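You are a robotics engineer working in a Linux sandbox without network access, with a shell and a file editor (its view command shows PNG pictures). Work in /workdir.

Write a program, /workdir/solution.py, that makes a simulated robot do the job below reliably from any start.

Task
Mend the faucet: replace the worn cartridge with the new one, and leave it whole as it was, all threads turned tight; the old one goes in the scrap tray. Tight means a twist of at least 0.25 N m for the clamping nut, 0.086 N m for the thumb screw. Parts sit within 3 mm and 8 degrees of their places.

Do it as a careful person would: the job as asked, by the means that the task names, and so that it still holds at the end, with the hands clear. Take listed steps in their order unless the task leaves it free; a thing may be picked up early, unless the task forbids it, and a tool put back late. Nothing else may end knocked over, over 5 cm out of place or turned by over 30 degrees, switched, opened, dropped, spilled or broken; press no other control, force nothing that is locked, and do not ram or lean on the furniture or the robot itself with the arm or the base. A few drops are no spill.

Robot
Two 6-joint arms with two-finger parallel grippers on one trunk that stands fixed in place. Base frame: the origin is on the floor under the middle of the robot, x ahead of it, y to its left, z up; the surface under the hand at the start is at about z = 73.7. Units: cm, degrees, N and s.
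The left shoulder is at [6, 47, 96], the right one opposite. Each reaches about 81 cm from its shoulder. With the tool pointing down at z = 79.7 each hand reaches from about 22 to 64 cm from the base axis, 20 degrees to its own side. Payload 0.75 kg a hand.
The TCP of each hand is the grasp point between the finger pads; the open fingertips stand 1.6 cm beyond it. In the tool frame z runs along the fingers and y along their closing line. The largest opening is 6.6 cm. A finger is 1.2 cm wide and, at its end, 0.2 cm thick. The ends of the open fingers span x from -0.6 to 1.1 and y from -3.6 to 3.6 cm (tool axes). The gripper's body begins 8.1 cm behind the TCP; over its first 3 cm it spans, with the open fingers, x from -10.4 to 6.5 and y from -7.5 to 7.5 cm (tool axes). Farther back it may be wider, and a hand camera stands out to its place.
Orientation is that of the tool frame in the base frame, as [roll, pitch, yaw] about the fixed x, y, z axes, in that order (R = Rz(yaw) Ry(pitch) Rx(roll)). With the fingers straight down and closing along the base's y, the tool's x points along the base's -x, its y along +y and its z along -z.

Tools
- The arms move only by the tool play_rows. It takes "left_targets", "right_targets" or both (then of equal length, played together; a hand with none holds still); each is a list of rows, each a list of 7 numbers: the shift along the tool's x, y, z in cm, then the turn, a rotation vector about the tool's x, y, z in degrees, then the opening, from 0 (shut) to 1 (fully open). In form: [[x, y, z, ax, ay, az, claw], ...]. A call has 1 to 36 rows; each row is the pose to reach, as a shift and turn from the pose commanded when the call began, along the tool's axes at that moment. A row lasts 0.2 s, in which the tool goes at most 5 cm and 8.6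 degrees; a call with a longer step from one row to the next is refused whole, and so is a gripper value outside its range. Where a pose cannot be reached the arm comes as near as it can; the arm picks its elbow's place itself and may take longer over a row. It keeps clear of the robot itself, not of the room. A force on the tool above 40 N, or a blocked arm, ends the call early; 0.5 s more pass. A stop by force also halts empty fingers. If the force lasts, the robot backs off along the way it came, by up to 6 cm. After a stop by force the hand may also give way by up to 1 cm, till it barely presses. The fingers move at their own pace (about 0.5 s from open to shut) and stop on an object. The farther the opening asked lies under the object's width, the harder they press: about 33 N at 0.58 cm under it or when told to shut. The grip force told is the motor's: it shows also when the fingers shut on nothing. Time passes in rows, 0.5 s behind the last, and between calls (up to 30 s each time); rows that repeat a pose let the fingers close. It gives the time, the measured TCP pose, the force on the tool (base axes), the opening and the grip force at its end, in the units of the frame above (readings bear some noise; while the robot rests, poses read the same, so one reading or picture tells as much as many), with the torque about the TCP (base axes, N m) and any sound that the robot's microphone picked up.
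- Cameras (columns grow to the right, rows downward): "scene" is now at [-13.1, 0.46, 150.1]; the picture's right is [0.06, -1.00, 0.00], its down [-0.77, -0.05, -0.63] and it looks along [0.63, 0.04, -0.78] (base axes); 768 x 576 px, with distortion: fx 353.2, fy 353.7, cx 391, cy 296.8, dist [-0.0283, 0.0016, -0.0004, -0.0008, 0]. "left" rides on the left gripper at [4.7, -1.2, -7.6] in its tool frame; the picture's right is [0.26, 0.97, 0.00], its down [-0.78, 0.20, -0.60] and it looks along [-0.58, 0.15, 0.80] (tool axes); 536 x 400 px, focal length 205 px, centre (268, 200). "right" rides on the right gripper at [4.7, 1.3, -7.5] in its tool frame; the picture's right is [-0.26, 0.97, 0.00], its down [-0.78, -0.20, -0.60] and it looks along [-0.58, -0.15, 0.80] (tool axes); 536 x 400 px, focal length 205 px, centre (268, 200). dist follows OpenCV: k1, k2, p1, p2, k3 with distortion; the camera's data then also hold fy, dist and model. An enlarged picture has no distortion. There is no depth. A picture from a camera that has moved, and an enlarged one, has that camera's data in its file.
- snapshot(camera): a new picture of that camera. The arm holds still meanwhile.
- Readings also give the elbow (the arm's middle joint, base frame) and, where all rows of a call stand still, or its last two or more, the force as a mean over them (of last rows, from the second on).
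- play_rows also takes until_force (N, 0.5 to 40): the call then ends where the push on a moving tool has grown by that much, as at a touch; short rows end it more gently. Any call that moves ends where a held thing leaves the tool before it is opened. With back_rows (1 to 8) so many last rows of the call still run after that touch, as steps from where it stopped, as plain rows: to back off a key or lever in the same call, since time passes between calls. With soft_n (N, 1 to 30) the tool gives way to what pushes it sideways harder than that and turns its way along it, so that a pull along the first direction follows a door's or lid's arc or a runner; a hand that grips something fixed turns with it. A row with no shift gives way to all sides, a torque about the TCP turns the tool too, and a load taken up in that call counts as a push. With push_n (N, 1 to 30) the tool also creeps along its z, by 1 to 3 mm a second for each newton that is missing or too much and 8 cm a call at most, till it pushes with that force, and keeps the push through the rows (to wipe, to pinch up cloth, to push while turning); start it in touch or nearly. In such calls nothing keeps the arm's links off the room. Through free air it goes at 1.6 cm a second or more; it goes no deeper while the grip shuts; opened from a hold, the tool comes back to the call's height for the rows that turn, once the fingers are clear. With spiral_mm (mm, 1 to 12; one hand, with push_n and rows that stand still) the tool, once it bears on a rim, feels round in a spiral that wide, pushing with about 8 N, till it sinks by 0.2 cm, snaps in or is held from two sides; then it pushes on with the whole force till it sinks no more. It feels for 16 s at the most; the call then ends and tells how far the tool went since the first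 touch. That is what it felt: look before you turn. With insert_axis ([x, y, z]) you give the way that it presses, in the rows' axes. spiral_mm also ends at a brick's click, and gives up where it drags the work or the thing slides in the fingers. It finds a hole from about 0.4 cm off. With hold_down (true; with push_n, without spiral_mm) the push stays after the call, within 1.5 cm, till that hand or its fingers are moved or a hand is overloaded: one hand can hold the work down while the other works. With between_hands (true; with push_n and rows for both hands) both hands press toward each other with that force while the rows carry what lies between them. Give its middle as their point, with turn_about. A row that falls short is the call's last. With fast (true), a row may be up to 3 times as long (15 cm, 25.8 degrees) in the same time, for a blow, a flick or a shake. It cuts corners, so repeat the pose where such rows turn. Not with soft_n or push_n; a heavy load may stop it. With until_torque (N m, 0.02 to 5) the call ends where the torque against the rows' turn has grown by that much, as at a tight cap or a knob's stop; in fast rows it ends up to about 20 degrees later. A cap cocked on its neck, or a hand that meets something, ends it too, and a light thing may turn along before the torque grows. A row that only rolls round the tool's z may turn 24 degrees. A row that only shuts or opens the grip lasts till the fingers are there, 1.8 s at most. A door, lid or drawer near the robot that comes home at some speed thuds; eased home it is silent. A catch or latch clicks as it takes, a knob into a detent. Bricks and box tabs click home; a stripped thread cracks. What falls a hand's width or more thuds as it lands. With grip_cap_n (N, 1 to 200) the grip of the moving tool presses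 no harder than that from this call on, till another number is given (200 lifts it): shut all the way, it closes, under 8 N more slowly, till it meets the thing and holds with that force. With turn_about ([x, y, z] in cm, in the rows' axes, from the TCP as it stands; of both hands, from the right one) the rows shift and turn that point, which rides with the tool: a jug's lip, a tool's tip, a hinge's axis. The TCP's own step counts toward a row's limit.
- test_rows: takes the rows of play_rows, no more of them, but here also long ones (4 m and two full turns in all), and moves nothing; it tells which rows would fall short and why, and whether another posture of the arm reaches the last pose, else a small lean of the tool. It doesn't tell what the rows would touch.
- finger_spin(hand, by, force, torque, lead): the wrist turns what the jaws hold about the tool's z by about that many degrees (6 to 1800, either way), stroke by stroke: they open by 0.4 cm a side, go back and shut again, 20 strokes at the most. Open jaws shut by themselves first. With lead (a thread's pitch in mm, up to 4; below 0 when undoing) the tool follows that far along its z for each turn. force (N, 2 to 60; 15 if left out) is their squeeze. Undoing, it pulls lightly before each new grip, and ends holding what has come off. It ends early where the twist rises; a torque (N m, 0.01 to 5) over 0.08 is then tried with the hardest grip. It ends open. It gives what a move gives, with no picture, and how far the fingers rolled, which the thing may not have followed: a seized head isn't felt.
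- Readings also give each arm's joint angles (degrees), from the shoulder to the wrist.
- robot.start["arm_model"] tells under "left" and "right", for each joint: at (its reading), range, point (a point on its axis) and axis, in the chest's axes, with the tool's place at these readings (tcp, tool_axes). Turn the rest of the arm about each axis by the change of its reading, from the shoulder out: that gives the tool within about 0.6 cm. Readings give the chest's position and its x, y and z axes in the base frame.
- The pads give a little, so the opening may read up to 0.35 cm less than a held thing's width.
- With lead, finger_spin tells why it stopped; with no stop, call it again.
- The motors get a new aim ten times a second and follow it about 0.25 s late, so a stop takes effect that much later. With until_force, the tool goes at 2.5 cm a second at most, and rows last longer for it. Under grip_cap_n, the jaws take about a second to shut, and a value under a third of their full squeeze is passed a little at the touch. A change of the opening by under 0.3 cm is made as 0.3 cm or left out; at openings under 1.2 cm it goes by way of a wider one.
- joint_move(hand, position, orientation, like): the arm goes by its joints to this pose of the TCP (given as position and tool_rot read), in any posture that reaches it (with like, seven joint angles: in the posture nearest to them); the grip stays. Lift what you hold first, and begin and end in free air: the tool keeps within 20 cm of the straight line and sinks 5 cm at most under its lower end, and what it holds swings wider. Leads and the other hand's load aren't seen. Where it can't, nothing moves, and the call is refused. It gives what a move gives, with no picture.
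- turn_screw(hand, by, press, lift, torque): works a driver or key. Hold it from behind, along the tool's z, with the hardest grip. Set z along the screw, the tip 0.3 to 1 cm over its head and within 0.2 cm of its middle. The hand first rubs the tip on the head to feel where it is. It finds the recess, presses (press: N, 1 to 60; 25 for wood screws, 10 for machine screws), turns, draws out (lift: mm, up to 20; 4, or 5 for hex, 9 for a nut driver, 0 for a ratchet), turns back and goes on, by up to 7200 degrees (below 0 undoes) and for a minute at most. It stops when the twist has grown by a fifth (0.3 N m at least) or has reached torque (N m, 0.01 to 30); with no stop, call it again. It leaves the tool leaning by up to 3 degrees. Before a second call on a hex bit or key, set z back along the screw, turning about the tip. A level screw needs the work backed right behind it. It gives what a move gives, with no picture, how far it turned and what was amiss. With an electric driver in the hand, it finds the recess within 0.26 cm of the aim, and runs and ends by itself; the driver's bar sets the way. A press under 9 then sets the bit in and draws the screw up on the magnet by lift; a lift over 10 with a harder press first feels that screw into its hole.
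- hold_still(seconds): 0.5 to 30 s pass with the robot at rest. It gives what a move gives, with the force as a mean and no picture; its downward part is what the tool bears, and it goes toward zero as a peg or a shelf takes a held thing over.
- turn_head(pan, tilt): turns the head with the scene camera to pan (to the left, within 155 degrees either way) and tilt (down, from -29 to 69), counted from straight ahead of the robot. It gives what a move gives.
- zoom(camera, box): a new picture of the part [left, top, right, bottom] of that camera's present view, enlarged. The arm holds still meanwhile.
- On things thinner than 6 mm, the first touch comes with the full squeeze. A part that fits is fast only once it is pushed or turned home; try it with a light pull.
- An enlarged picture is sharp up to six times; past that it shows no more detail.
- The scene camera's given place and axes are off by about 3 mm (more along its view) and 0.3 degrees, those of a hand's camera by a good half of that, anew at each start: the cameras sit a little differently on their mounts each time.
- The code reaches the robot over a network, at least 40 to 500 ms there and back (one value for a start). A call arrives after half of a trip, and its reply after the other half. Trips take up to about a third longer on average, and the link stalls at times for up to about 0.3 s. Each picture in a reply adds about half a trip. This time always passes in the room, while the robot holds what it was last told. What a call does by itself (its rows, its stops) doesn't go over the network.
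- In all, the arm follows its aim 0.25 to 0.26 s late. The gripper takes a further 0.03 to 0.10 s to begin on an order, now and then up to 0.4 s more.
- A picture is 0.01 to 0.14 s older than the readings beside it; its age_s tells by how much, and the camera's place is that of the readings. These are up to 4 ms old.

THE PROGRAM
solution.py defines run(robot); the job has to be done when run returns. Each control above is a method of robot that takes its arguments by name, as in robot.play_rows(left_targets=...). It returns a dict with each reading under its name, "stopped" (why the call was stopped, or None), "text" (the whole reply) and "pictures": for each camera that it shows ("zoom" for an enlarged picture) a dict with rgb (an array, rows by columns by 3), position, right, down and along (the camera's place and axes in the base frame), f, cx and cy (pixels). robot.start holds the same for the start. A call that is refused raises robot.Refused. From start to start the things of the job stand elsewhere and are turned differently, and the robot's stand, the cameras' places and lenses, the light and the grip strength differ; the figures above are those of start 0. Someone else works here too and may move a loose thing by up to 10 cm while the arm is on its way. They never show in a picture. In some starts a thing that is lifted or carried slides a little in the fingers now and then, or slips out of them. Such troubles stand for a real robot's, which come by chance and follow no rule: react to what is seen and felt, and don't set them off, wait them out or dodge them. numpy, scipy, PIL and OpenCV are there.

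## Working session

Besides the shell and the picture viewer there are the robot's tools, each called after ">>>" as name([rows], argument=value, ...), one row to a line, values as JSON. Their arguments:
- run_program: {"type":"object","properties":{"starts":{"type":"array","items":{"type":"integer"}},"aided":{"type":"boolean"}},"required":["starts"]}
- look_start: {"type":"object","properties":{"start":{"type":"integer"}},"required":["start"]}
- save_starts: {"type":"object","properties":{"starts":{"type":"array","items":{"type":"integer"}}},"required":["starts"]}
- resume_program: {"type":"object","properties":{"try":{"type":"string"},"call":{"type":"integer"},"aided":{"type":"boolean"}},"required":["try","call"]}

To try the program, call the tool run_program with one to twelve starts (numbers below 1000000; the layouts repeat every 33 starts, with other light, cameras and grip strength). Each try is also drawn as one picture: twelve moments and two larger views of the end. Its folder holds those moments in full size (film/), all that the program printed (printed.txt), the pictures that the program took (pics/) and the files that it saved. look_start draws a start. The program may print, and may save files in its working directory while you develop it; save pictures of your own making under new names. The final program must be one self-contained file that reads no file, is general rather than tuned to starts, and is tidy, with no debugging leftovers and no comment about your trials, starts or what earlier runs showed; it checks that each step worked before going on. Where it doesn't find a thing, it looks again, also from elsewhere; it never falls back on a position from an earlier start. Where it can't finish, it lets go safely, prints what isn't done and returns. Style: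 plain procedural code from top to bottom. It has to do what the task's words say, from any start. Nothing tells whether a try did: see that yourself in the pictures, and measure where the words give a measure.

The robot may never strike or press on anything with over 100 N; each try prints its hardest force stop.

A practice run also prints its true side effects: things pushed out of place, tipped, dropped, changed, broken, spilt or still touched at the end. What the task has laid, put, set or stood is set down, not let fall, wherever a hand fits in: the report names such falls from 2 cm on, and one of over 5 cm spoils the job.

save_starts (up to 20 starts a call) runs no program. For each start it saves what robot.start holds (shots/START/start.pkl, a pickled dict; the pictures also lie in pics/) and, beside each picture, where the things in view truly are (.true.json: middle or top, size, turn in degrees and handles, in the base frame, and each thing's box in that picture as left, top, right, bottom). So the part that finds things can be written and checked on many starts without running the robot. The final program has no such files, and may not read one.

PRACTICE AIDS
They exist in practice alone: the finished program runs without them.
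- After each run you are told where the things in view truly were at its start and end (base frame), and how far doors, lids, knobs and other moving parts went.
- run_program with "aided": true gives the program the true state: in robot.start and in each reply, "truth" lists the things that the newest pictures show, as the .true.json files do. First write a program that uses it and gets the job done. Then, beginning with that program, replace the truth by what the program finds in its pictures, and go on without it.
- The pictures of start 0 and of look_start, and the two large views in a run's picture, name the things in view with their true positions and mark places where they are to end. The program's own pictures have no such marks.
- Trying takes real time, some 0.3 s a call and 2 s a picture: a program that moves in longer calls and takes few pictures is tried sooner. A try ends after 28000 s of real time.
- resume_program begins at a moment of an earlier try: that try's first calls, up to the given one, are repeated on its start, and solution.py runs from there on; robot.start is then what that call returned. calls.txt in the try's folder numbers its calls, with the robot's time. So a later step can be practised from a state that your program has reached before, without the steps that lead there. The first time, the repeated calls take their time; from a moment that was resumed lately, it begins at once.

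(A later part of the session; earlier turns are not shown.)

```bash
cd /workdir && ls -la . src dev && wc -l src/* dev/*.py && cat src/a_geom.py src/b_shapes.py
```

```text
.:
total 88
drwxr-xr-x  9 agent agent  4096 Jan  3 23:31 .
drwxr-xr-x 22 root  root   4096 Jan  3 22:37 ..
drwxr-xr-x  2 agent agent  4096 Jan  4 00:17 dev
drwxr-xr-x  2 agent agent  4096 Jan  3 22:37 pics
drwxr-xr-x 36 agent agent  4096 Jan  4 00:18 runs
drwxr-xr-x 81 agent agent  4096 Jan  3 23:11 shots
-rw-r--r--  1 agent agent 51456 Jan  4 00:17 solution.py
drwxr-xr-x  2 agent agent  4096 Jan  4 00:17 src
drwxr-xr-x  3 agent agent  4096 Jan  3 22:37 start0
drwxr-xr-x  2 agent agent  4096 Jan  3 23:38 tmp

dev:
total 128
drwxr-xr-x 2 agent agent 4096 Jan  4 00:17 .
drwxr-xr-x 9 agent agent 4096 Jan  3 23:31 ..
-rw-r--r-- 1 agent agent  895 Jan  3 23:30 a5.py
-rw-r--r-- 1 agent agent 1190 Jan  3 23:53 a6.py
-rw-r--r-- 1 agent agent 1085 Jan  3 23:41 all.py
-rw-r--r-- 1 agent agent 3772 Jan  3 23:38 ba.py
-rw-r--r-- 1 agent agent  417 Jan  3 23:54 common.py
-rw-r--r-- 1 agent agent  952 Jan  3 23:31 dl.py
-rw-r--r-- 1 agent agent 1234 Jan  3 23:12 e1.py
-rw-r--r-- 1 agent agent 1165 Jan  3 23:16 e2.py
-rw-r--r-- 1 agent agent 2426 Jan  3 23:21 e3.py
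-rw-r--r-- 1 agent agent 2587 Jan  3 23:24 e4.py
-rw-r--r-- 1 agent agent  747 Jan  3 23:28 e5.py
-rw-r--r-- 1 agent agent  924 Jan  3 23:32 e6.py
-rw-r--r-- 1 agent agent  853 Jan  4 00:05 fits.py
-rw-r--r-- 1 agent agent 1100 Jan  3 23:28 kin.py
-rw-r--r-- 1 agent agent 3210 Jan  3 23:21 lib0.py
-rw-r--r-- 1 agent agent 1077 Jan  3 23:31 m1.py
-rw-r--r-- 1 agent agent  585 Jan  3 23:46 mk.py
-rw-r--r-- 1 agent agent 3562 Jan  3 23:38 models.py
-rw-r--r-- 1 agent agent  881 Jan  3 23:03 mont.py
-rw-r--r-- 1 agent agent  900 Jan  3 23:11 t1.py
-rw-r--r-- 1 agent agent  647 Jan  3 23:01 truth.py
-rw-r--r-- 1 agent agent 1051 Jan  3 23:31 v1.py
-rw-r--r-- 1 agent agent 2985 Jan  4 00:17 wrap.py
-rw-r--r-- 1 agent agent 1937 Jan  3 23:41 x1.py
-rw-r--r-- 1 agent agent 2569 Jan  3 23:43 x2.py
-rw-r--r-- 1 agent agent  700 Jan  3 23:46 x3.py
-rw-r--r-- 1 agent agent 1235 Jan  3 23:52 x4.py
-rw-r--r-- 1 agent agent 2355 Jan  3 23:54 x5.py
-rw-r--r-- 1 agent agent 1453 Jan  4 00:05 x6.py
-rw-r--r-- 1 agent agent 1002 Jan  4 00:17 x7.py

src:
total 72
drwxr-xr-x 2 agent agent 4096 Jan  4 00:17 .
drwxr-xr-x 9 agent agent 4096 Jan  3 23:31 ..
-rw-r--r-- 1 agent agent 3341 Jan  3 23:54 a_geom.py
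-rw-r--r-- 1 agent agent 3544 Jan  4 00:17 b_shapes.py
-rw-r--r-- 1 agent agent 8546 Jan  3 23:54 c_fit.py
-rw-r--r-- 1 agent agent 7083 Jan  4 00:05 d_arm.py
-rw-r--r-- 1 agent agent 4779 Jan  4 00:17 e_look.py
-rw-r--r-- 1 agent agent 8661 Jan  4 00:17 f_find.py
-rw-r--r-- 1 agent agent 5108 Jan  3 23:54 g_plan.py
-rw-r--r-- 1 agent agent 5983 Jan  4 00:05 h_steps.py
  103 src/a_geom.py
   53 src/b_shapes.py
  162 src/c_fit.py
  151 src/d_arm.py
   91 src/e_look.py
  153 src/f_find.py
  102 src/g_plan.py
  148 src/h_steps.py
   18 dev/a5.py
   22 dev/a6.py
   20 dev/all.py
   61 dev/ba.py
    7 dev/common.py
   20 dev/dl.py
   23 dev/e1.py
   23 dev/e2.py
   49 dev/e3.py
   53 dev/e4.py
   14 dev/e5.py
   18 dev/e6.py
   12 dev/fits.py
   21 dev/kin.py
   63 dev/lib0.py
   20 dev/m1.py
   11 dev/mk.py
   43 dev/models.py
   18 dev/mont.py
   18 dev/t1.py
   15 dev/truth.py
   16 dev/v1.py
   56 dev/wrap.py
   33 dev/x1.py
   43 dev/x2.py
   12 dev/x3.py
   17 dev/x4.py
   37 dev/x5.py
   28 dev/x6.py
   13 dev/x7.py
 1767 total
from types import SimpleNamespace

import cv2
import numpy as np
from scipy import ndimage
from scipy.optimize import least_squares
from scipy.spatial import ConvexHull
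from scipy.spatial.transform import Rotation

UP = np.array([0.0, 0.0, 1.0])


# ---------------------------------------------------------------- geometry (cm, degrees; a pose is a 4 x 4 matrix)

def turn(vector):
    return cv2.Rodrigues(np.radians(np.asarray(vector, float)))[0]


def turn_of(matrix):
    return Rotation.from_matrix(matrix[:3, :3]).as_rotvec(degrees=True)


def frame(place=(0, 0, 0), axes=np.eye(3)):
    pose = np.eye(4)
    pose[:3, :3], pose[:3, 3] = axes, place
    return pose


def upright(place, yaw=0.0):
    return frame(place, turn([0, 0, yaw]))


def inverse(pose):
    return frame(-pose[:3, :3].T @ pose[:3, 3], pose[:3, :3].T)


def apply(pose, points):
    return np.asarray(points, float) @ pose[:3, :3].T + pose[:3, 3]


def raised(pose, height):
    return frame(UP * height) @ pose


def turned(pose, vector, centre):
    return frame(centre, turn(vector)) @ frame(-np.asarray(centre)) @ pose


def yaw_of(pose):
    return float(np.degrees(np.arctan2(pose[1, 0], pose[0, 0])))


def tilt_of(pose):
    return float(np.degrees(np.arccos(np.clip(pose[2, 2], -1, 1))))


def wrap(angle, period=360.0):
    return (angle + period / 2) % period - period / 2


def length(vector):
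    return float(np.linalg.norm(vector))


# ---------------------------------------------------------------- shapes: convex solids with the edges that a camera sees

def segment(a, b, gap):
    a, b = np.asarray(a, float), np.asarray(b, float)
    count = max(1, int(round(length(b - a) / gap)))
    points = a + np.outer((np.arange(count) + 0.5) / count, b - a)
    return np.hstack([points, np.tile((b - a) / length(b - a), (count, 1))])


def circle(radius, z, gap, x=0.0, y=0.0):
    a = np.linspace(0, 2 * np.pi, max(10, int(2 * np.pi * radius / gap)), endpoint=False)
    return np.column_stack([x + radius * np.cos(a), y + radius * np.sin(a), z + 0 * a, -np.sin(a), np.cos(a), 0 * a])


def solid(corners, edges=(), profile=(), gap=0.2):
    corners = np.asarray(corners, float).reshape(-1, 3)
    planes = np.unique(ConvexHull(corners).equations.round(5), axis=0) if len(corners) else None
    return {"corners": corners, "planes": planes, "edges": np.vstack([np.zeros((0, 6)), *edges]), "profile": profile, "gap": gap}


def box(xs, ys, zs, gap=0.2, pose=np.eye(4)):
    corners = apply(pose, [[x, y, z] for x in xs for y in ys for z in zs])
    return solid(corners, [segment(corners[i], corners[i | bit], gap) for i in range(8) for bit in (1, 2, 4) if not i & bit])


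def lathe(profile, creases=None, gap=0.2):
    rims = profile if creases is None else [profile[i] for i in creases]
    corners = np.vstack([circle(r, z, r / 4)[:, :3] for r, z in profile])
    return solid(corners, [circle(r, z, gap) for r, z in rims], profile, gap)


def mark(radius, z, x=0.0, y=0.0, gap=0.2):
    return solid([], [circle(radius, z, gap, x, y)])


def lifted(shape, z):
    return [dict(piece, corners=piece["corners"] + UP * z, edges=piece["edges"] + [0, 0, z, 0, 0, 0],
                 planes=None if piece["planes"] is None else piece["planes"] @ frame(-UP * z),
                 profile=[(r, h + z) for r, h in piece["profile"]]) for piece in shape]


# ---------------------------------------------------------------- the things of the job
# Each frame has z up along the thing's axis. The spout and the handle point along -x, the cartridge's wide lug along -y.

STAND = [box((-7.5, 7.5), (-10, 10), (3.59, 6.13), 0.4),
         box((-9.91, 9.91), (6.02, 10), (0.1, 3.59), 0.4), box((-9.91, 9.91), (-10, -6.02), (0.1, 3.59), 0.4),
         lathe([(2.86, 6.13), (2.86, 6.655)], [1], 0.3), lathe([(2.567, 6.85), (2.567, 13.395)], [1], 0.3),
         solid([[x, y, z - drop] for x, z in ((-2, 10.49), (-11, 10.89)) for y in (-1.58, 1.58) for drop in (0, 1.6)],
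               [segment([-3, y, 9.99], [-10, y, 10.29], 0.4) for y in (-1.58, 1.58)]),
         lathe([(1.836, 13.395), (1.836, 14.56)]), mark(1.545, 14.56)]
HANDLE_SECTION = [(-0.915, 0.3), (0.915, 0.3), (-0.6, 0), (0.6, 0), (-0.6, 0.6), (0.6, 0.6)]
CARTRIDGE = [lathe([(1.51, 0), (1.51, 3.17)]), lathe([(1.0, 3.17), (1.0, 4.29)]),
             box((-0.49, 0.49), (-0.49, 0.49), (4.29, 6.6), 0.12), mark(0.21, 6.6),
             box((-0.42, 0.42), (-1.83, -1.3), (1.245, 1.98), 0.12), box((-0.27, 0.27), (1.3, 1.83), (1.245, 1.98), 0.12)]
SHAPE = {
    "worn cartridge": CARTRIDGE,
    "new cartridge": CARTRIDGE,
    "nut": [lathe([(2.228, 0), (2.228, 2.357), (2.1, 2.484)], [0, 2]), mark(1.106, 2.484)],
    "dome": [lathe([(2.562, 0)] + [(1.579 + 0.983 * np.cos(a), 2.627 + 0.983 * np.sin(a)) for a in np.linspace(0, np.pi / 2, 10)], [0]),
             mark(1.232, 3.61)],
    "lever": [lathe([(1.964, 0), (1.964, 2.19), (1.749, 2.406)]),
              mark(0.18, 2.406, -1.21, 0.605), mark(0.18, 2.406, -1.21, -0.605), mark(0.25, 2.406),
              solid([[x, y, z - drop] for x, z in ((-1.7, 1.89), (-8.47, 3.05)) for y, drop in HANDLE_SECTION],
                    [segment([-1.7, y, 1.89 - drop], [-8.47, y, 3.05 - drop], 0.3) for y, drop in HANDLE_SECTION[:4]])],
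    "screw": [lathe([(0.88, 0), (0.88, 1.237), (0.805, 1.313)], [0, 2], 0.12), lathe([(0.2, -1.2), (0.2, 0)], [0])],
}
SEAT = {"worn cartridge": 12.6, "new cartridge": 12.6, "nut": 13.71, "dome": 13.4, "lever": 17.25, "screw": 19.66}
LYING = [(90, roll) for roll in (0, 40, 140, 180, 220, 320)]
RESTS = {"worn cartridge": [(0, 0), *LYING], "new cartridge": [(0, 0), *LYING],  # ways to rest: tipped about y, rolled about the axis
         "nut": [(0, 0), (90, 0), (180, 0)], "dome": [(0, 0), (90, 0), (180, 0)], "screw": [(90, 0), (180, 0)],
         "lever": [(0, 0), (-20, 0), (184, 0), (90, 97), (90, -97)]}
TRAY = [box((-6.5, 6.5), (-5, 5), (0, 0.4), 1), box((-6.5, 6.5), (-5, -4.7), (0, 2.8)), box((-6.5, 6.5), (4.7, 5), (0, 2.8)),
        box((-6.5, -6.2), (-5, 5), (0, 2.8)), box((6.2, 6.5), (-5, 5), (0, 2.8))]
PLINTH = [box((8, 19), (-60, 60), (80, 83))]  # the robot's own, in the base frame


def faucet_shape(parts):
    return STAND + [piece for name in parts for piece in lifted(SHAPE[name], SEAT[name])]


def finger_shape(width):
    blade = [(x, y, 1.65) for x in (-0.65, 0.68) for y in (-0.03, 0.3)] + [(x, y, -4.3) for x in (-2.1, 2.1) for y in (-0.03, 3)]
    root = [(x, y, z) for x in (-3, 3) for y in (0.6, 3.2) for z in (-4.3, -8)]
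    return [solid([[x, side * (width / 2 + y), z] for x, y, z in corners]) for corners in (blade, root) for side in (-1, 1)]


def hand_shape(width):
    return finger_shape(width) + [box((-10.9, 7), (-8, 8), (-22, -7.6)), box((3, 7), (-3.2, 3.2), (-10, -6.3))]


def points_of(shape, pose):
    return apply(pose, np.vstack([np.vstack([piece["corners"], piece["edges"][::3, :3]]) for piece in shape]))
```

```bash
cd /workdir && cat src/c_fit.py src/d_arm.py
```

```text
# ---------------------------------------------------------------- fitting shapes to pictures

def camera_pose(picture):
    axes = np.column_stack([picture["right"], picture["down"], picture["along"]])
    return frame(picture["position"], Rotation.from_matrix(axes).as_matrix())


def project(picture, points):
    return points[..., :2] / np.maximum(points[..., 2:], 0.5) * picture["f"] + [picture["cx"], picture["cy"]]


def tones(picture, blur):
    """The picture on a log scale, where contrast doesn't depend on the light."""
    if ("tones", blur) not in picture:
        picture["tones", blur] = np.log(cv2.GaussianBlur(np.asarray(picture["rgb"], np.float32), (0, 0), blur) + 25)
    return picture["tones", blur]


def sample(image, pixels):
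    flat = np.asarray(pixels, np.float32).reshape(-1, 2)
    padded = np.resize(flat, (len(flat) // 1000 + 1, 1000, 2))
    values = cv2.remap(image, padded, None, cv2.INTER_LINEAR, borderMode=cv2.BORDER_REPLICATE)
    return values.reshape(-1, *image.shape[2:])[:len(flat)].reshape(*pixels.shape[:-1], *image.shape[2:])


def hidden(points, bodies):
    """Which of these points lie behind or in the bodies, given as (shape, pose); all in the camera's frame."""
    result = np.zeros(len(points), bool)
    for shape, pose in bodies:
        back = inverse(pose)
        eye, rays = back[:3, 3], points @ back[:3, :3].T
        for piece in shape:
            if piece["planes"] is not None:
                normals = piece["planes"][:, :3]
                rate = rays @ normals.T + 1e-12
                crossing = -(normals @ eye + piece["planes"][:, 3] + 0.02) / rate
                enters = np.where(rate < 0, crossing, 0).max(axis=1)
                leaves = np.where(rate > 0, crossing, 1).min(axis=1)
                result |= np.maximum(enters, 0) < np.minimum(leaves, 1)
    return result


def outline(picture, shape, pose, covers=()):
    """The visible points on a shape's edges and silhouettes, each with its tangent, in the shape's frame."""
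    eye = inverse(pose)[:3, 3]
    edges = []
    for piece in shape:
        edges.append(piece["edges"])
        for (r0, z0), (r1, z1) in zip(piece["profile"], piece["profile"][1:]):
            cosine = ((z1 - z0) * r0 + (r0 - r1) * (z0 - eye[2])) / ((z1 - z0) * np.hypot(*eye[:2]) + 1e-9)
            if abs(cosine) < 1:
                for a in np.arctan2(eye[1], eye[0]) + np.arccos(cosine) * np.array([-1, 1]):
                    c, s = np.cos(a), np.sin(a)
                    edges.append(segment([r0 * c, r0 * s, z0], [r1 * c, r1 * s, z1], piece["gap"]))
    edges = np.vstack(edges)
    points = apply(pose, edges[:, :3])
    pixels = project(picture, points)
    inside = (points[:, 2] > 1) & (pixels > 3).all(axis=1) & (pixels < np.array(picture["rgb"].shape[1::-1]) - 4).all(axis=1)
    return edges[inside & ~hidden(points, [(shape, pose), *covers])]


def edge_pixels(picture, edges, pose):
    pixels = project(picture, apply(pose, edges[:, :3]))
    along = project(picture, apply(pose, edges[:, :3] + 0.01 * edges[:, 3:])) - pixels
    along /= np.linalg.norm(along, axis=1, keepdims=True) + 1e-12
    return pixels - 0.5, along[:, ::-1] * [1, -1]


def edge_candidates(picture, pixels, normals, reach):
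    """Where along each normal the picture has an edge (pixels), and how clear it is (0 to 1)."""
    steps = np.arange(-reach - 2, reach + 3)
    lines = pixels[:, None] + normals[:, None] * steps[None, :, None]
    aside = (normals[:, ::-1] * [1, -1])[:, None]
    colours = np.exp(np.mean([sample(tones(picture, 0.8), lines + k * aside) for k in (-3, -1.5, 0, 1.5, 3)], axis=0))
    slope = np.linalg.norm(colours[:, 2:] - colours[:, :-2], axis=2)
    before, here, after = slope[:, :-2], slope[:, 1:-1], slope[:, 2:]
    peak = (here > before) & (here >= after)
    offsets = steps[2:-2] + np.where(peak, 0.5 * (before - after) / np.minimum(before - 2 * here + after, -1e-6), 0)
    contrast = (here / colours[:, 2:-2].mean(axis=2)) ** 2
    return offsets, np.where(peak, contrast / (contrast + 0.12 ** 2), 0)


def fit(picture, shape, pose, slack, covers=(), reach=8.0, pivot=(0, 0, 0), prior=None):
    """Refine a shape's pose in the camera's frame by its edges.

    slack tells how far the pose may lie from the prior: shifts along and turns about the shape's axes at the pivot.
    Gives the pose and the share of the visible edges that the picture bears out.
    """
    prior = pose if prior is None else prior
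    centre = frame(pivot)
    stiffness = 1 / np.r_[slack[:3], np.radians(slack[3:])] ** 2
    support = 0.0
    for width in np.geomspace(max(reach / 2, 1.0), 1.0, 5):
        edges = outline(picture, shape, pose, covers)
        if len(edges) < 12:
            return pose, 0.0
        anchors, normals = edge_pixels(picture, edges, pose)
        offsets, clarity = edge_candidates(picture, anchors, normals, int(2.5 * width + 1))
        rows = np.arange(len(edges))
        for _ in range(4):
            points = apply(pose, edges[:, :3])
            gaps = offsets - ((project(picture, points) - 0.5 - anchors) * normals).sum(axis=1)[:, None]
            likely = clarity * np.exp(-0.5 * (gaps / width) ** 2)
            best = likely.argmax(axis=1)
            gap, support = gaps[rows, best], float(likely[rows, best].mean())
            weight = likely[rows, best] / (2 * width) ** 2
            pull = np.column_stack([normals, -(normals * points[:, :2]).sum(axis=1) / points[:, 2]]) * picture["f"] / points[:, 2:]
            pull = pull @ pose[:3, :3]
            jacobian = np.hstack([pull, np.cross(edges[:, :3] - pivot, pull)])
            away = inverse(prior @ centre) @ pose @ centre
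            away = np.r_[away[:3, 3], np.radians(turn_of(away))]
            step = np.linalg.solve(jacobian.T * weight @ jacobian + np.diag(stiffness), jacobian.T @ (weight * gap) - stiffness * away)
            pose = pose @ centre @ frame(step[:3], turn(np.degrees(step[3:]))) @ inverse(centre)
    return pose, support


def edge_map(picture, blur):
    """How clear an edge each pixel has, for each of eight directions of its normal."""
    if ("edges", blur) not in picture:
        image = tones(picture, blur)
        dx, dy = (cv2.Sobel(image, cv2.CV_32F, i, 1 - i) * blur / 4 for i in (1, 0))
        xx, xy, yy = (dx * dx).sum(axis=2), (dx * dy).sum(axis=2), (dy * dy).sum(axis=2)
        layers = []
        for a in np.arange(8) * np.pi / 8:
            power = np.maximum((xx - yy) * np.float32(np.cos(2 * a)) + xy * np.float32(2 * np.sin(2 * a)), 0)
            layers.append(np.pad((power / (xx + yy + 0.1 ** 2))[1:-1, 1:-1] ** 2, 1))
        picture["edges", blur] = np.array(layers)
    return picture["edges", blur]


def slide(picture, shape, poses, span, covers=(), blur=2.0):
    """Slide each pose's outline up to span pixels over the picture; gives (score, pose at its best place), best first."""
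    layers = edge_map(picture, blur)
    shifts = np.arange(-int(span / blur), int(span / blur) + 1) * int(blur)
    found = []
    for pose in poses:
        edges = outline(picture, shape, pose, covers)
        if len(edges) < 12:
            continue
        pixels, normals = edge_pixels(picture, edges[::1 + len(edges) // 250], pose)
        layer = np.round(np.arctan2(normals[:, 1], normals[:, 0]) * 8 / np.pi).astype(int) % 8
        columns = np.clip(np.round(pixels[:, :1]).astype(int) + shifts, 0, layers.shape[2] - 1)
        rows = np.clip(np.round(pixels[:, 1:]).astype(int) + shifts, 0, layers.shape[1] - 1)
        scores = layers[layer[:, None, None], rows[:, :, None], columns[:, None, :]].mean(axis=0)
        row, column = np.unravel_index(scores.argmax(), scores.shape)
        middle = pixels.mean(axis=0) - [picture["cx"], picture["cy"]]
        a, b = np.r_[middle, picture["f"]], np.r_[middle + shifts[[column, row]], picture["f"]]
        axis = np.cross(a, b)
        swing = turn(axis / (length(axis) + 1e-9) * np.degrees(np.arctan2(length(axis), a @ b)))
        found.append((float(scores.max()), frame(axes=swing) @ pose))
    return sorted(found, key=lambda item: -item[0])


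def search(picture, shape, poses, span, slack, covers=(), pivot=(0, 0, 0), keep=3):
    """The best fit near any of these poses, and its support."""
    fits = []
    for _, pose in slide(picture, shape, poses, span, covers)[:keep]:
        rough = fit(picture, shape, pose, slack, covers, 6, pivot)[0]
        fits.append(fit(picture, shape, rough, slack, covers, 3, pivot, pose))
    return max(fits, key=lambda item: item[1], default=(poses[0], 0.0))


# ---------------------------------------------------------------- the arms
# arm.aim is the commanded pose and arm.angles are the joints as read. arm.errors tell how the arm truly differs:
# six joint offsets, a shift of its foot, and a shift and turn of its camera. All other poses are true ones.

FULL_WIDTH = 6.6
FLANGE = turn([0, 90, 0])
STIFFNESS = np.array([75.0, 460, 400, 18, 65, 18])  # N cm per degree


def chain(arm, angles):
    """The tool's pose at these joint angles, and each joint's axis and place."""
    axes, place, joints = np.eye(3), arm.shoulder, []
    for angle, axis, link in zip(angles, (2, 1, 1, 0, 1, 0), (0, arm.links[0], arm.links[1], 0, 0, arm.links[2])):
        joints.append((axes[:, axis], place))
        axes = axes @ turn(np.eye(3)[axis] * angle)
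        place = place + axes[:, 0] * link
    return frame(place, axes @ FLANGE), joints


def leverage(arm, angles):
    """How far the tool rises for a radian of each joint."""
    tool, joints = chain(arm, angles)
    return np.array([np.cross(axis, tool[:3, 3] - place)[2] for axis, place in joints])


def joint_angles(arm, pose):
    upper, fore, hand = arm.links
    wrist = pose[:3, 3] - hand * pose[:3, 2] - arm.shoulder
    elbow = np.arccos(np.clip((wrist @ wrist - upper ** 2 - fore ** 2) / (2 * upper * fore), -1, 1))
    lift = np.arctan2(wrist[2], np.hypot(*wrist[:2])) + np.arctan2(fore * np.sin(elbow), upper + fore * np.cos(elbow))
    heading = np.arctan2(wrist[1], wrist[0])
    rest = turn([0, np.degrees(lift - elbow), 0]) @ turn([0, 0, -np.degrees(heading)]) @ pose[:3, :3] @ FLANGE.T
    return np.degrees([heading, -lift, elbow, np.arctan2(rest[1, 0], -rest[2, 0]),
                       np.arccos(np.clip(rest[0, 0], -1, 1)), np.arctan2(rest[0, 1], rest[0, 2])])


def make_arm(robot, side):
    model = robot.start["arm_model"][side]
    chest = frame(robot.start["chest position"], np.transpose(robot.start["chest axes"]))
    corners = apply(chest, [model["point"][1], model["point"][3], model["point"][5], model["tcp"]])
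    arm = SimpleNamespace(robot=robot, side=side, shoulder=corners[0], links=np.linalg.norm(np.diff(corners, axis=0), axis=1),
                          errors=np.zeros(15), sightings=[], opening=FULL_WIDTH, aim=None, held=None, hold=None,
                          view=robot.start["pictures"][side],
                          lag=np.array([[-0.2, -1.65, -0.8, -0.12, -0.2, -0.3], [0.15, -0.3, 0.0, 0.12, 0.15, 0.2]]))
    note(arm, robot.start)
    tool, joints = chain(arm, arm.angles)
    arm.camera = arm.mount = inverse(tool) @ camera_pose(robot.start["pictures"][side])
    arm.limits = np.array([sorted(angle + np.sign(axis @ chest[:3, :3] @ model["axis"][j]) * (np.array(model["range"][j]) - model["at"][j]))
                           for j, angle, (axis, _) in zip((0, 1, 3, 4, 5, 6), arm.angles, joints)]).T
    return arm


def note(arm, reply):
    axes = Rotation.from_euler("xyz", reply[arm.side + "_tool_rot"], degrees=True).as_matrix()
    arm.angles = joint_angles(arm, frame(reply[arm.side + "_position"], axes))
    arm.width, arm.torque = reply[arm.side + "_grip_width"], np.array(reply[arm.side + "_torque"])
    return reply


def true_pose(arm, angles, errors):
    return frame(errors[6:9]) @ chain(arm, angles + errors[:6])[0]


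def tool_pose(arm):
    return true_pose(arm, arm.angles, arm.errors)


def angles_for(arm, pose):
    return joint_angles(arm, frame(-arm.errors[6:9]) @ pose) - arm.errors[:6]


def reaches(arm, pose):
    angles = angles_for(arm, pose)
    return angles[2] > 24 and angles[4] > 20 and (angles > arm.limits[0] + 4).all() and (angles < arm.limits[1] - 4).all()


def heading_to(arm, place):
    return float(np.degrees(np.arctan2(place[1] - arm.shoulder[1], place[0] - arm.shoulder[0])))


def pointing_down(place, yaw=0.0, lean=0.0):
    """The tool facing along yaw with its camera behind it, and its fingers swung forward from the vertical by lean."""
    return frame(place, turn([0, 0, yaw]) @ turn([0, 180 - lean, 0]))


def swing_to(arm, pose):
    """Go by the joints; for free air only."""
    arm.aim = chain(arm, angles_for(arm, pose) + arm.lag.mean(axis=0))[0]
    note(arm, arm.robot.joint_move(hand=arm.side, position=arm.aim[:3, 3].tolist(),
                                   orientation=Rotation.from_matrix(arm.aim[:3, :3]).as_euler("xyz", degrees=True).tolist()))


def between(start, goal, step, swing):
    """Poses on the straight way to the goal, at most step cm and swing degrees apart."""
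    shift, rotation = goal[:3, 3] - start[:3, 3], turn_of(inverse(start) @ goal)
    count = max(1, int(np.ceil(max(length(shift) / step, length(rotation) / swing))))
    return [frame(start[:3, 3] + shift * k / count, start[:3, :3] @ turn(rotation * k / count)) for k in range(1, count + 1)]


def play(arm, aims):
    """Command these poses one after the other; tells whether the robot let all of them run."""
    aims = [pose for a, b in zip([arm.aim] + aims, aims) for pose in between(a, b, 6, 24)]
    for first in range(0, len(aims), 36):
        steps = [inverse(arm.aim) @ pose for pose in aims[first:first + 36]]
        rows = [np.r_[step[:3, 3], turn_of(step), arm.opening / FULL_WIDTH].tolist() for step in steps]
        if note(arm, arm.robot.play_rows(fast=True, **{arm.side + "_targets": rows}))["stopped"]:
            swing_to(arm, tool_pose(arm))
            return False
        arm.aim = aims[first:first + 36][-1]
    return True


def follow(arm, path, push=None):
    """Lead the tool along these poses, commanding each joint ahead by the lag that its friction and load give it.

    With push, the tool may be in touch and bears down by that many newtons; without, the lags are learnt anew at the end.
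    """
    last, way, aims = arm.angles, np.zeros(6), []
    for pose in path:
        angles = angles_for(arm, pose)
        way, last = np.clip(way + (angles - last) / 0.08, -1, 1), angles
        order = angles + arm.lag.mean(axis=0) + way * (arm.lag[1] - arm.lag[0]) / 2
        if push:
            order -= push * leverage(arm, angles) / STIFFNESS
        aims.append(chain(arm, order)[0])
    start = arm.angles  # dev
    done = play(arm, aims + aims[-1:])
    TRACE.append((arm.side, start, last, way, order, arm.angles, push, len(path), len(LOG) + BASE))  # dev
    if done and push is None:
        for j in np.flatnonzero((abs(way) == 1) & (abs(last - arm.angles) < 1.5)):
            arm.lag[int(way[j] > 0), j] += 0.6 * (last - arm.angles)[j]
    return done


def move(arm, goal, step=3.0, push=None):
    return follow(arm, between(tool_pose(arm), goal, step, 10), push)


def settle(arm, goal, within=0.08):
    for _ in range(7):
        miss = (tool_pose(arm) - goal)[:3, 3] * [1, 1, 0.5]
        if length(miss) < within and length(turn_of(inverse(goal) @ tool_pose(arm))) < 0.8:
            return
        move(arm, goal, 1.0)


def set_grip(arm, opening, force=200):
    arm.opening = opening
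    note(arm, arm.robot.play_rows(grip_cap_n=force, **{arm.side + "_targets": [[0, 0, 0, 0, 0, 0, opening / FULL_WIDTH]] * 2}))
```

```bash
cd /workdir && cat src/e_look.py src/f_find.py
```

```text
# ---------------------------------------------------------------- looking with a hand's camera

ERROR_SIZES = np.array([1, 0.7, 0.7, 3, 3, 2, 0.4, 0.4, 0.4, 0.2, 0.2, 0.15, 0.2, 0.2, 0.2])


def hand_picture(arm):
    return arm.robot.snapshot(camera=arm.side)["pictures"][arm.side]


def seen_from(arm, pose):
    return inverse(tool_pose(arm) @ arm.camera) @ pose


def finger_cover(arm):
    return finger_shape(arm.width), inverse(arm.camera)


def shape_of(job, name):
    """A part's shape, with the screw where that rides in the lever."""
    return SHAPE[name] + (lifted(SHAPE["screw"], 2.41) if name == "lever" and job.screw_in_lever else [])


def hand_covers(job, arm):
    return [finger_cover(arm)] + ([(shape_of(job, arm.held), inverse(arm.camera) @ arm.hold)] if arm.held else [])


def sight(job, arm, picture=None):
    """Tell from the faucet in the hand's picture where the hand truly is, and correct the arm's errors by that."""
    picture = picture or hand_picture(arm)
    covers = hand_covers(job, arm)
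    doubt = (-4, 0, 4) if len(arm.sightings) < 2 else (0,)
    guesses = [seen_from(arm, turned(job.faucet, [x, y, z], tool_pose(arm)[:3, 3])) for x in doubt for y in doubt for z in doubt]
    pose, support = search(picture, faucet_shape(job.mounted), guesses, 20, [1, 1, 1, 5, 5, 5], covers, (0, 0, 15))
    if support < 0.52:
        print("   sight failed %.2f" % support)  # dev
        return False
    arm.sightings.append((arm.angles, job.faucet @ inverse(pose)))

    def misses(errors):
        camera = frame(errors[9:12], turn(errors[12:])) @ arm.mount
        gaps = [inverse(true_pose(arm, angles, errors)) @ seen @ inverse(camera) for angles, seen in arm.sightings]
        return np.hstack([errors / ERROR_SIZES / 2] + [np.r_[gap[:3, 3] / 0.08, turn_of(gap) / 0.4] for gap in gaps])

    before = misses(arm.errors)[-6:] * [.08, .08, .08, .4, .4, .4]  # dev
    arm.errors = least_squares(misses, arm.errors, loss="soft_l1", x_scale=ERROR_SIZES, max_nfev=25, ftol=1e-4).x
    arm.camera = frame(arm.errors[9:12], turn(arm.errors[12:])) @ arm.mount
    print("   sight %.2f" % support, before, misses(arm.errors)[-6:] * [.08, .08, .08, .4, .4, .4])  # dev
    return True


def close_up(robot, camera, view, points, margin):
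    """An enlarged picture of these points, given in the frame of a camera whose whole picture is like view."""
    pixels, size = project(view, points), np.array(view["rgb"].shape[1::-1])
    half = size * np.clip(((np.ptp(pixels, axis=0) + 2 * margin) / size).max(), 1 / 6, 1) / 2
    middle = np.clip((pixels.min(axis=0) + pixels.max(axis=0)) / 2, half, size - half)
    return robot.zoom(camera=camera, box=np.round(np.r_[middle - half, middle + half]).astype(int).tolist())["pictures"]["zoom"]


def hand_close_up(arm, shape, pose, margin):
    return close_up(arm.robot, arm.side, arm.view, points_of(shape, pose), margin)


def check_hold(job, arm):
    """Measure anew how the held part lies in the fingers; tells whether it was seen there."""
    shape, centre = shape_of(job, arm.held), apply(inverse(arm.hold), [0, 0, 1])
    guesses = [inverse(arm.camera) @ turned(arm.hold, [0, a, 0], [0, 0, 1]) for a in (0, -6, 6, -12, 12)]
    slack = np.sqrt(np.square([[0.3, 0.15, 0.3], [1.5, 5, 3]]) @ arm.hold[:3, :3] ** 2).ravel()
    covers = [finger_cover(arm), (STAND, seen_from(arm, job.faucet))]
    picture = hand_close_up(arm, shape, guesses[0], 35)
    pose, support = search(picture, shape, guesses, 24, slack, covers, centre)
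    print("   hold %s %.2f" % (arm.held, support), (arm.camera @ pose)[:3, 3], "change", (arm.camera @ pose - arm.hold)[:3, 3], turn_of(arm.camera @ pose @ inverse(arm.hold)))  # dev
    keep(picture, shape, pose, covers, "hold %.2f" % support)  # dev
    if support > 0.4:
        arm.hold = arm.camera @ pose
    return support > 0.4


def look_at_loose(job, arm, name, span):
    """Measure anew where a part stands on the table; tells whether it was seen near its known place."""
    turns = (0, -10, 10) if name not in ROUND else (0,)
    shape, guesses = shape_of(job, name), [seen_from(arm, job.loose[name] @ upright(0, a)) for a in turns]
    picture = hand_close_up(arm, shape, guesses[0], 40)
    pose, support = search(picture, shape, guesses, span, [1, 1, 0.5, 1.5, 1.5, 10], [finger_cover(arm)], (0, 0, TIP[name] + 1), 2)
    keep(picture, shape, pose, [finger_cover(arm)], "loose %.2f" % support)  # dev
    pose = tool_pose(arm) @ arm.camera @ pose
    print("   loose %s %.2f" % (name, support), pose[:3, 3], "change", (pose - job.loose[name])[:3, 3], turn_of(pose @ inverse(job.loose[name])))  # dev
    if support > 0.4:
        job.loose[name] = upright(apply(pose, UP * (TIP[name] + 1)) - UP * (TIP[name] + 1), yaw_of(pose))
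    return support > 0.4


# ---------------------------------------------------------------- finding things on the table

ROUGH_LEVEL = 73.7
CELL = 0.5
GRID = np.dstack([*np.meshgrid(np.arange(12, 80, CELL), np.arange(-70, 80, CELL), indexing="ij"), np.zeros((136, 300))])


def scene_view(job, pan):
    """A view is a picture with its camera's name and pose, and the whole picture that it was cut from."""
    job.robot.turn_head(pan=pan, tilt=55)
    whole = job.robot.snapshot(camera="scene")["pictures"]["scene"]
    field = apply(upright(whole["position"] * [1, 1, 0], pan), [[x, y, ROUGH_LEVEL] for x in (35, 85) for y in (-50, 50)])
    picture = close_up(job.robot, "scene", whole, apply(inverse(camera_pose(whole)), field), 0)
    return SimpleNamespace(name="scene", picture=picture, camera=camera_pose(picture), whole=whole)


def hand_view(arm):
    picture = hand_picture(arm)
    return SimpleNamespace(name=arm.side, picture=picture, camera=tool_pose(arm) @ arm.camera, whole=picture)


def known_things(job):
    things = [(PLINTH, np.eye(4)), (faucet_shape(job.mounted), job.faucet), (TRAY, job.tray)]
    return [thing for thing in things if thing[1] is not None] + [(shape_of(job, name), pose) for name, pose in job.loose.items()]


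def covers_in(job, view):
    covers = [(shape, inverse(view.camera) @ pose) for shape, pose in known_things(job)]
    return covers + (hand_covers(job, job.arms[view.name]) if view.name in job.arms else [])


def top_view(view, level, covers):
    """The log colour that the view shows at each cell of the grid on this level, and whether it sees that cell."""
    rgb = np.asarray(view.picture["rgb"], np.float32)
    clear = np.pad(np.ones(np.array(rgb.shape[:2]) - 2, np.uint8), 1)
    for shape, pose in covers:
        for piece in shape:
            corners = apply(pose, np.vstack([piece["corners"], piece["edges"][:, :3]]))
            if (corners[:, 2] > 0).sum() > 2:
                cv2.fillConvexPoly(clear, cv2.convexHull(project(view.picture, corners[corners[:, 2] > 0]).astype(np.int32)), 0)
    points = apply(inverse(view.camera), GRID + UP * level)
    pixels = project(view.picture, points) - 0.5
    seen = (sample(cv2.erode(clear, np.ones((5, 5))), pixels) > 0) & (points[..., 2] > 3)
    return np.log(sample(cv2.GaussianBlur(rgb, (0, 0), 1.2), pixels) + 5), seen


def hues_against(colours, background):
    """Redness and blueness of each cell, against the usual hue of the background cells."""
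    hues = colours[..., ::2] - colours[..., 1:2]
    return hues - np.median(hues[background], axis=0) if background.any() else hues * 0


def find_faucet(job, view):
    shape, back = faucet_shape(job.mounted), inverse(view.camera)
    facing = np.degrees(np.arctan2(view.camera[1, 2], view.camera[0, 2]))
    for yaws in (range(-60, 61, 8), range(68, 300, 8)):
        poses = [back @ upright([x, y, ROUGH_LEVEL], facing + yaw) for x in (30, 43, 56) for y in range(-39, 60, 13) for yaw in yaws]
        for score, rough in slide(view.picture, STAND, poses, 48)[:3]:
            picture = close_up(job.robot, view.name, view.whole, points_of(shape, rough), 14)
            rough = view.camera @ rough
            guesses = [back @ upright(rough[:3, 3] + view.camera[:3, 2] * depth, yaw_of(rough) + a) for depth in (-3, 0, 3) for a in range(-8, 9, 2)]
            pose, support = search(picture, shape, guesses, 40, [3, 3, 3, 0.3, 0.3, 5], [(PLINTH, back)], (0, 0, 8))
            keep(picture, shape, pose, [], "faucet %.2f %.2f" % (score, support)); print("faucet %.2f %.2f" % (score, support))  # dev
            if support > 0.45:
                pose = view.camera @ pose
                return upright(apply(pose, UP * 8) - UP * 8, yaw_of(pose))
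    return None


def map_table(job, view):
    """Note where the table is bare, and points on whatever else stands on it or behind it, such as the leaning leaflet."""
    level, covers = job.faucet[2, 3], covers_in(job, view)
    colours, seen = top_view(view, level, covers)
    near = seen & (np.linalg.norm(GRID[..., :2] - job.faucet[:2, 3], axis=2) < 28)
    job.bare = ndimage.binary_opening(ndimage.median_filter(seen & (np.linalg.norm(hues_against(colours, near), axis=2) < 0.17), 3), iterations=2)
    other = ndimage.binary_opening(seen & ~job.bare, iterations=2).astype(np.float32)
    eye, filled, points = view.camera[:3, 3], other > 0, []
    for height in (2, 5, 8, 11, 14, 18, 22, 26):
        for place in (eye + (GRID - eye) * (eye[2] - level) / (eye[2] - level - height), GRID - [0.35 * (height - 2), 0, 0]):
            filled &= sample(other, ((place - GRID[0, 0]) / CELL)[..., 1::-1]) > 0.5
        points.append(GRID[filled & ~ndimage.binary_erosion(filled, border_value=1)][::2] + UP * (level + height))
    job.clutter = np.vstack(points)


def find_tray(job, view):
    colours, seen = top_view(view, job.faucet[2, 3] + 1.5, covers_in(job, view))
    hues = hues_against(colours, seen & job.bare)
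    red = seen & (colours[..., 0] - colours[..., 1] > 0.7) & (colours[..., 1] - colours[..., 2] < 0.35)
    vote = red.astype(np.float32) - (seen & (np.linalg.norm(hues, axis=2) < 0.2))
    offsets = np.dstack(np.meshgrid(*[np.arange(-20, 21) * CELL] * 2, indexing="ij"))
    best = (-np.inf, None)
    for yaw in range(0, 180, 5):
        outside = (abs(offsets @ turn([0, 0, yaw])[:2, :2]) - [6.7, 5.2]).max(axis=2)
        inner, border = (cv2.filter2D(vote, -1, mask.astype(np.float32)) * CELL ** 2 for mask in (outside < 0, abs(outside - 0.8) < 0.8))
        scores = np.where(inner > 25, inner - border, -np.inf)
        cell = np.unravel_index(scores.argmax(), scores.shape)
        best = max(best, (scores[cell], upright(GRID[cell] + UP * job.faucet[2, 3], yaw)), key=lambda item: item[0])
    print("tray %.0f" % best[0])  # dev
    return best[1] if best[0] > 45 else None


def odd_spots(job, view, name):
    """Places on the table, the stand and the tray where something small stands out."""
    spots, covers = [], covers_in(job, view)
    for pose, height, half in ((job.faucet, 0, None), (job.faucet, 6.13, (7.5, 10)), (job.tray, 0.4, (6.5, 5))):
        if pose is None:
            continue
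        level = pose[2, 3] + height
        if half is None:
            colours, seen = top_view(view, level + 1.5, covers)
            hues = hues_against(colours, seen & job.bare)
            odd = np.linalg.norm(hues, axis=2) > 0.2
            seen &= ndimage.distance_transform_edt(~job.bare) * CELL < 8
        else:
            colours, seen = top_view(view, level + 1.0, [([piece for piece in shape if not any(piece is p for p in STAND[:3] + TRAY)], at) for shape, at in covers])
            seen &= (abs(apply(inverse(pose), GRID)[..., :2]) < np.array(half) - 0.8).all(axis=2)
            hues = hues_against(colours, seen)
            odd = colours[..., 1] - (np.median(colours[seen][:, 1]) if seen.any() else 0) > 0.4
        mask = (seen & (hues[..., 1] > 0.3 if name == "new cartridge" else odd)).astype(np.float32)
        peaks = ndimage.gaussian_filter(mask, 2.2) - 1.3 * ndimage.gaussian_filter(mask, 7)
        spots += [(peaks[i, j], GRID[i, j] + UP * level) for i, j in np.argwhere((peaks == ndimage.maximum_filter(peaks, 9)) & (peaks > 0.07))]
    return spots


def resting_poses(name, place):
    """The poses in which a part can rest with its bulk over this place."""
    poses = []
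    for tip, roll in RESTS[name]:
        for yaw in (0,) if name in ROUND and tip != 90 else range(0, 360, 15):
            pose = frame(axes=turn([0, 0, yaw]) @ turn([0, tip, 0]) @ turn([0, 0, roll]))
            poses.append(frame(place - [*apply(pose, UP * 1.5)[:2], points_of(SHAPE[name], pose)[:, 2].min()]) @ pose)
    return poses


def match_part(job, view, name, poses):
    back = inverse(view.camera)
    poses, covers = [back @ pose for pose in poses], covers_in(job, view)
    picture = close_up(job.robot, view.name, view.whole, np.vstack([points_of(SHAPE[name], pose) for pose in poses]), 20)
    pose, support = search(picture, SHAPE[name], poses, 56, [1, 1, 1, 3, 3, 8], covers, (0, 0, 1.5), 6)
    keep(picture, SHAPE[name], pose, covers, "%s %.2f" % (name, support)); print("   match", name, "%.2f" % support, (view.camera @ pose)[:3, 3])  # dev
    return view.camera @ pose, support


def find_part(job, view, name, last_seen):
    spots = sorted(odd_spots(job, view, name), key=lambda spot: length((spot[1] - last_seen)[:2]) / 150 - spot[0])
    print("   spots", [(round(float(a), 2), b) for a, b in spots[:6]])  # dev
    for _, place in spots[:6]:
        pose, support = match_part(job, view, name, resting_poses(name, place))
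        if support > 0.45:
            return pose
    return None
```

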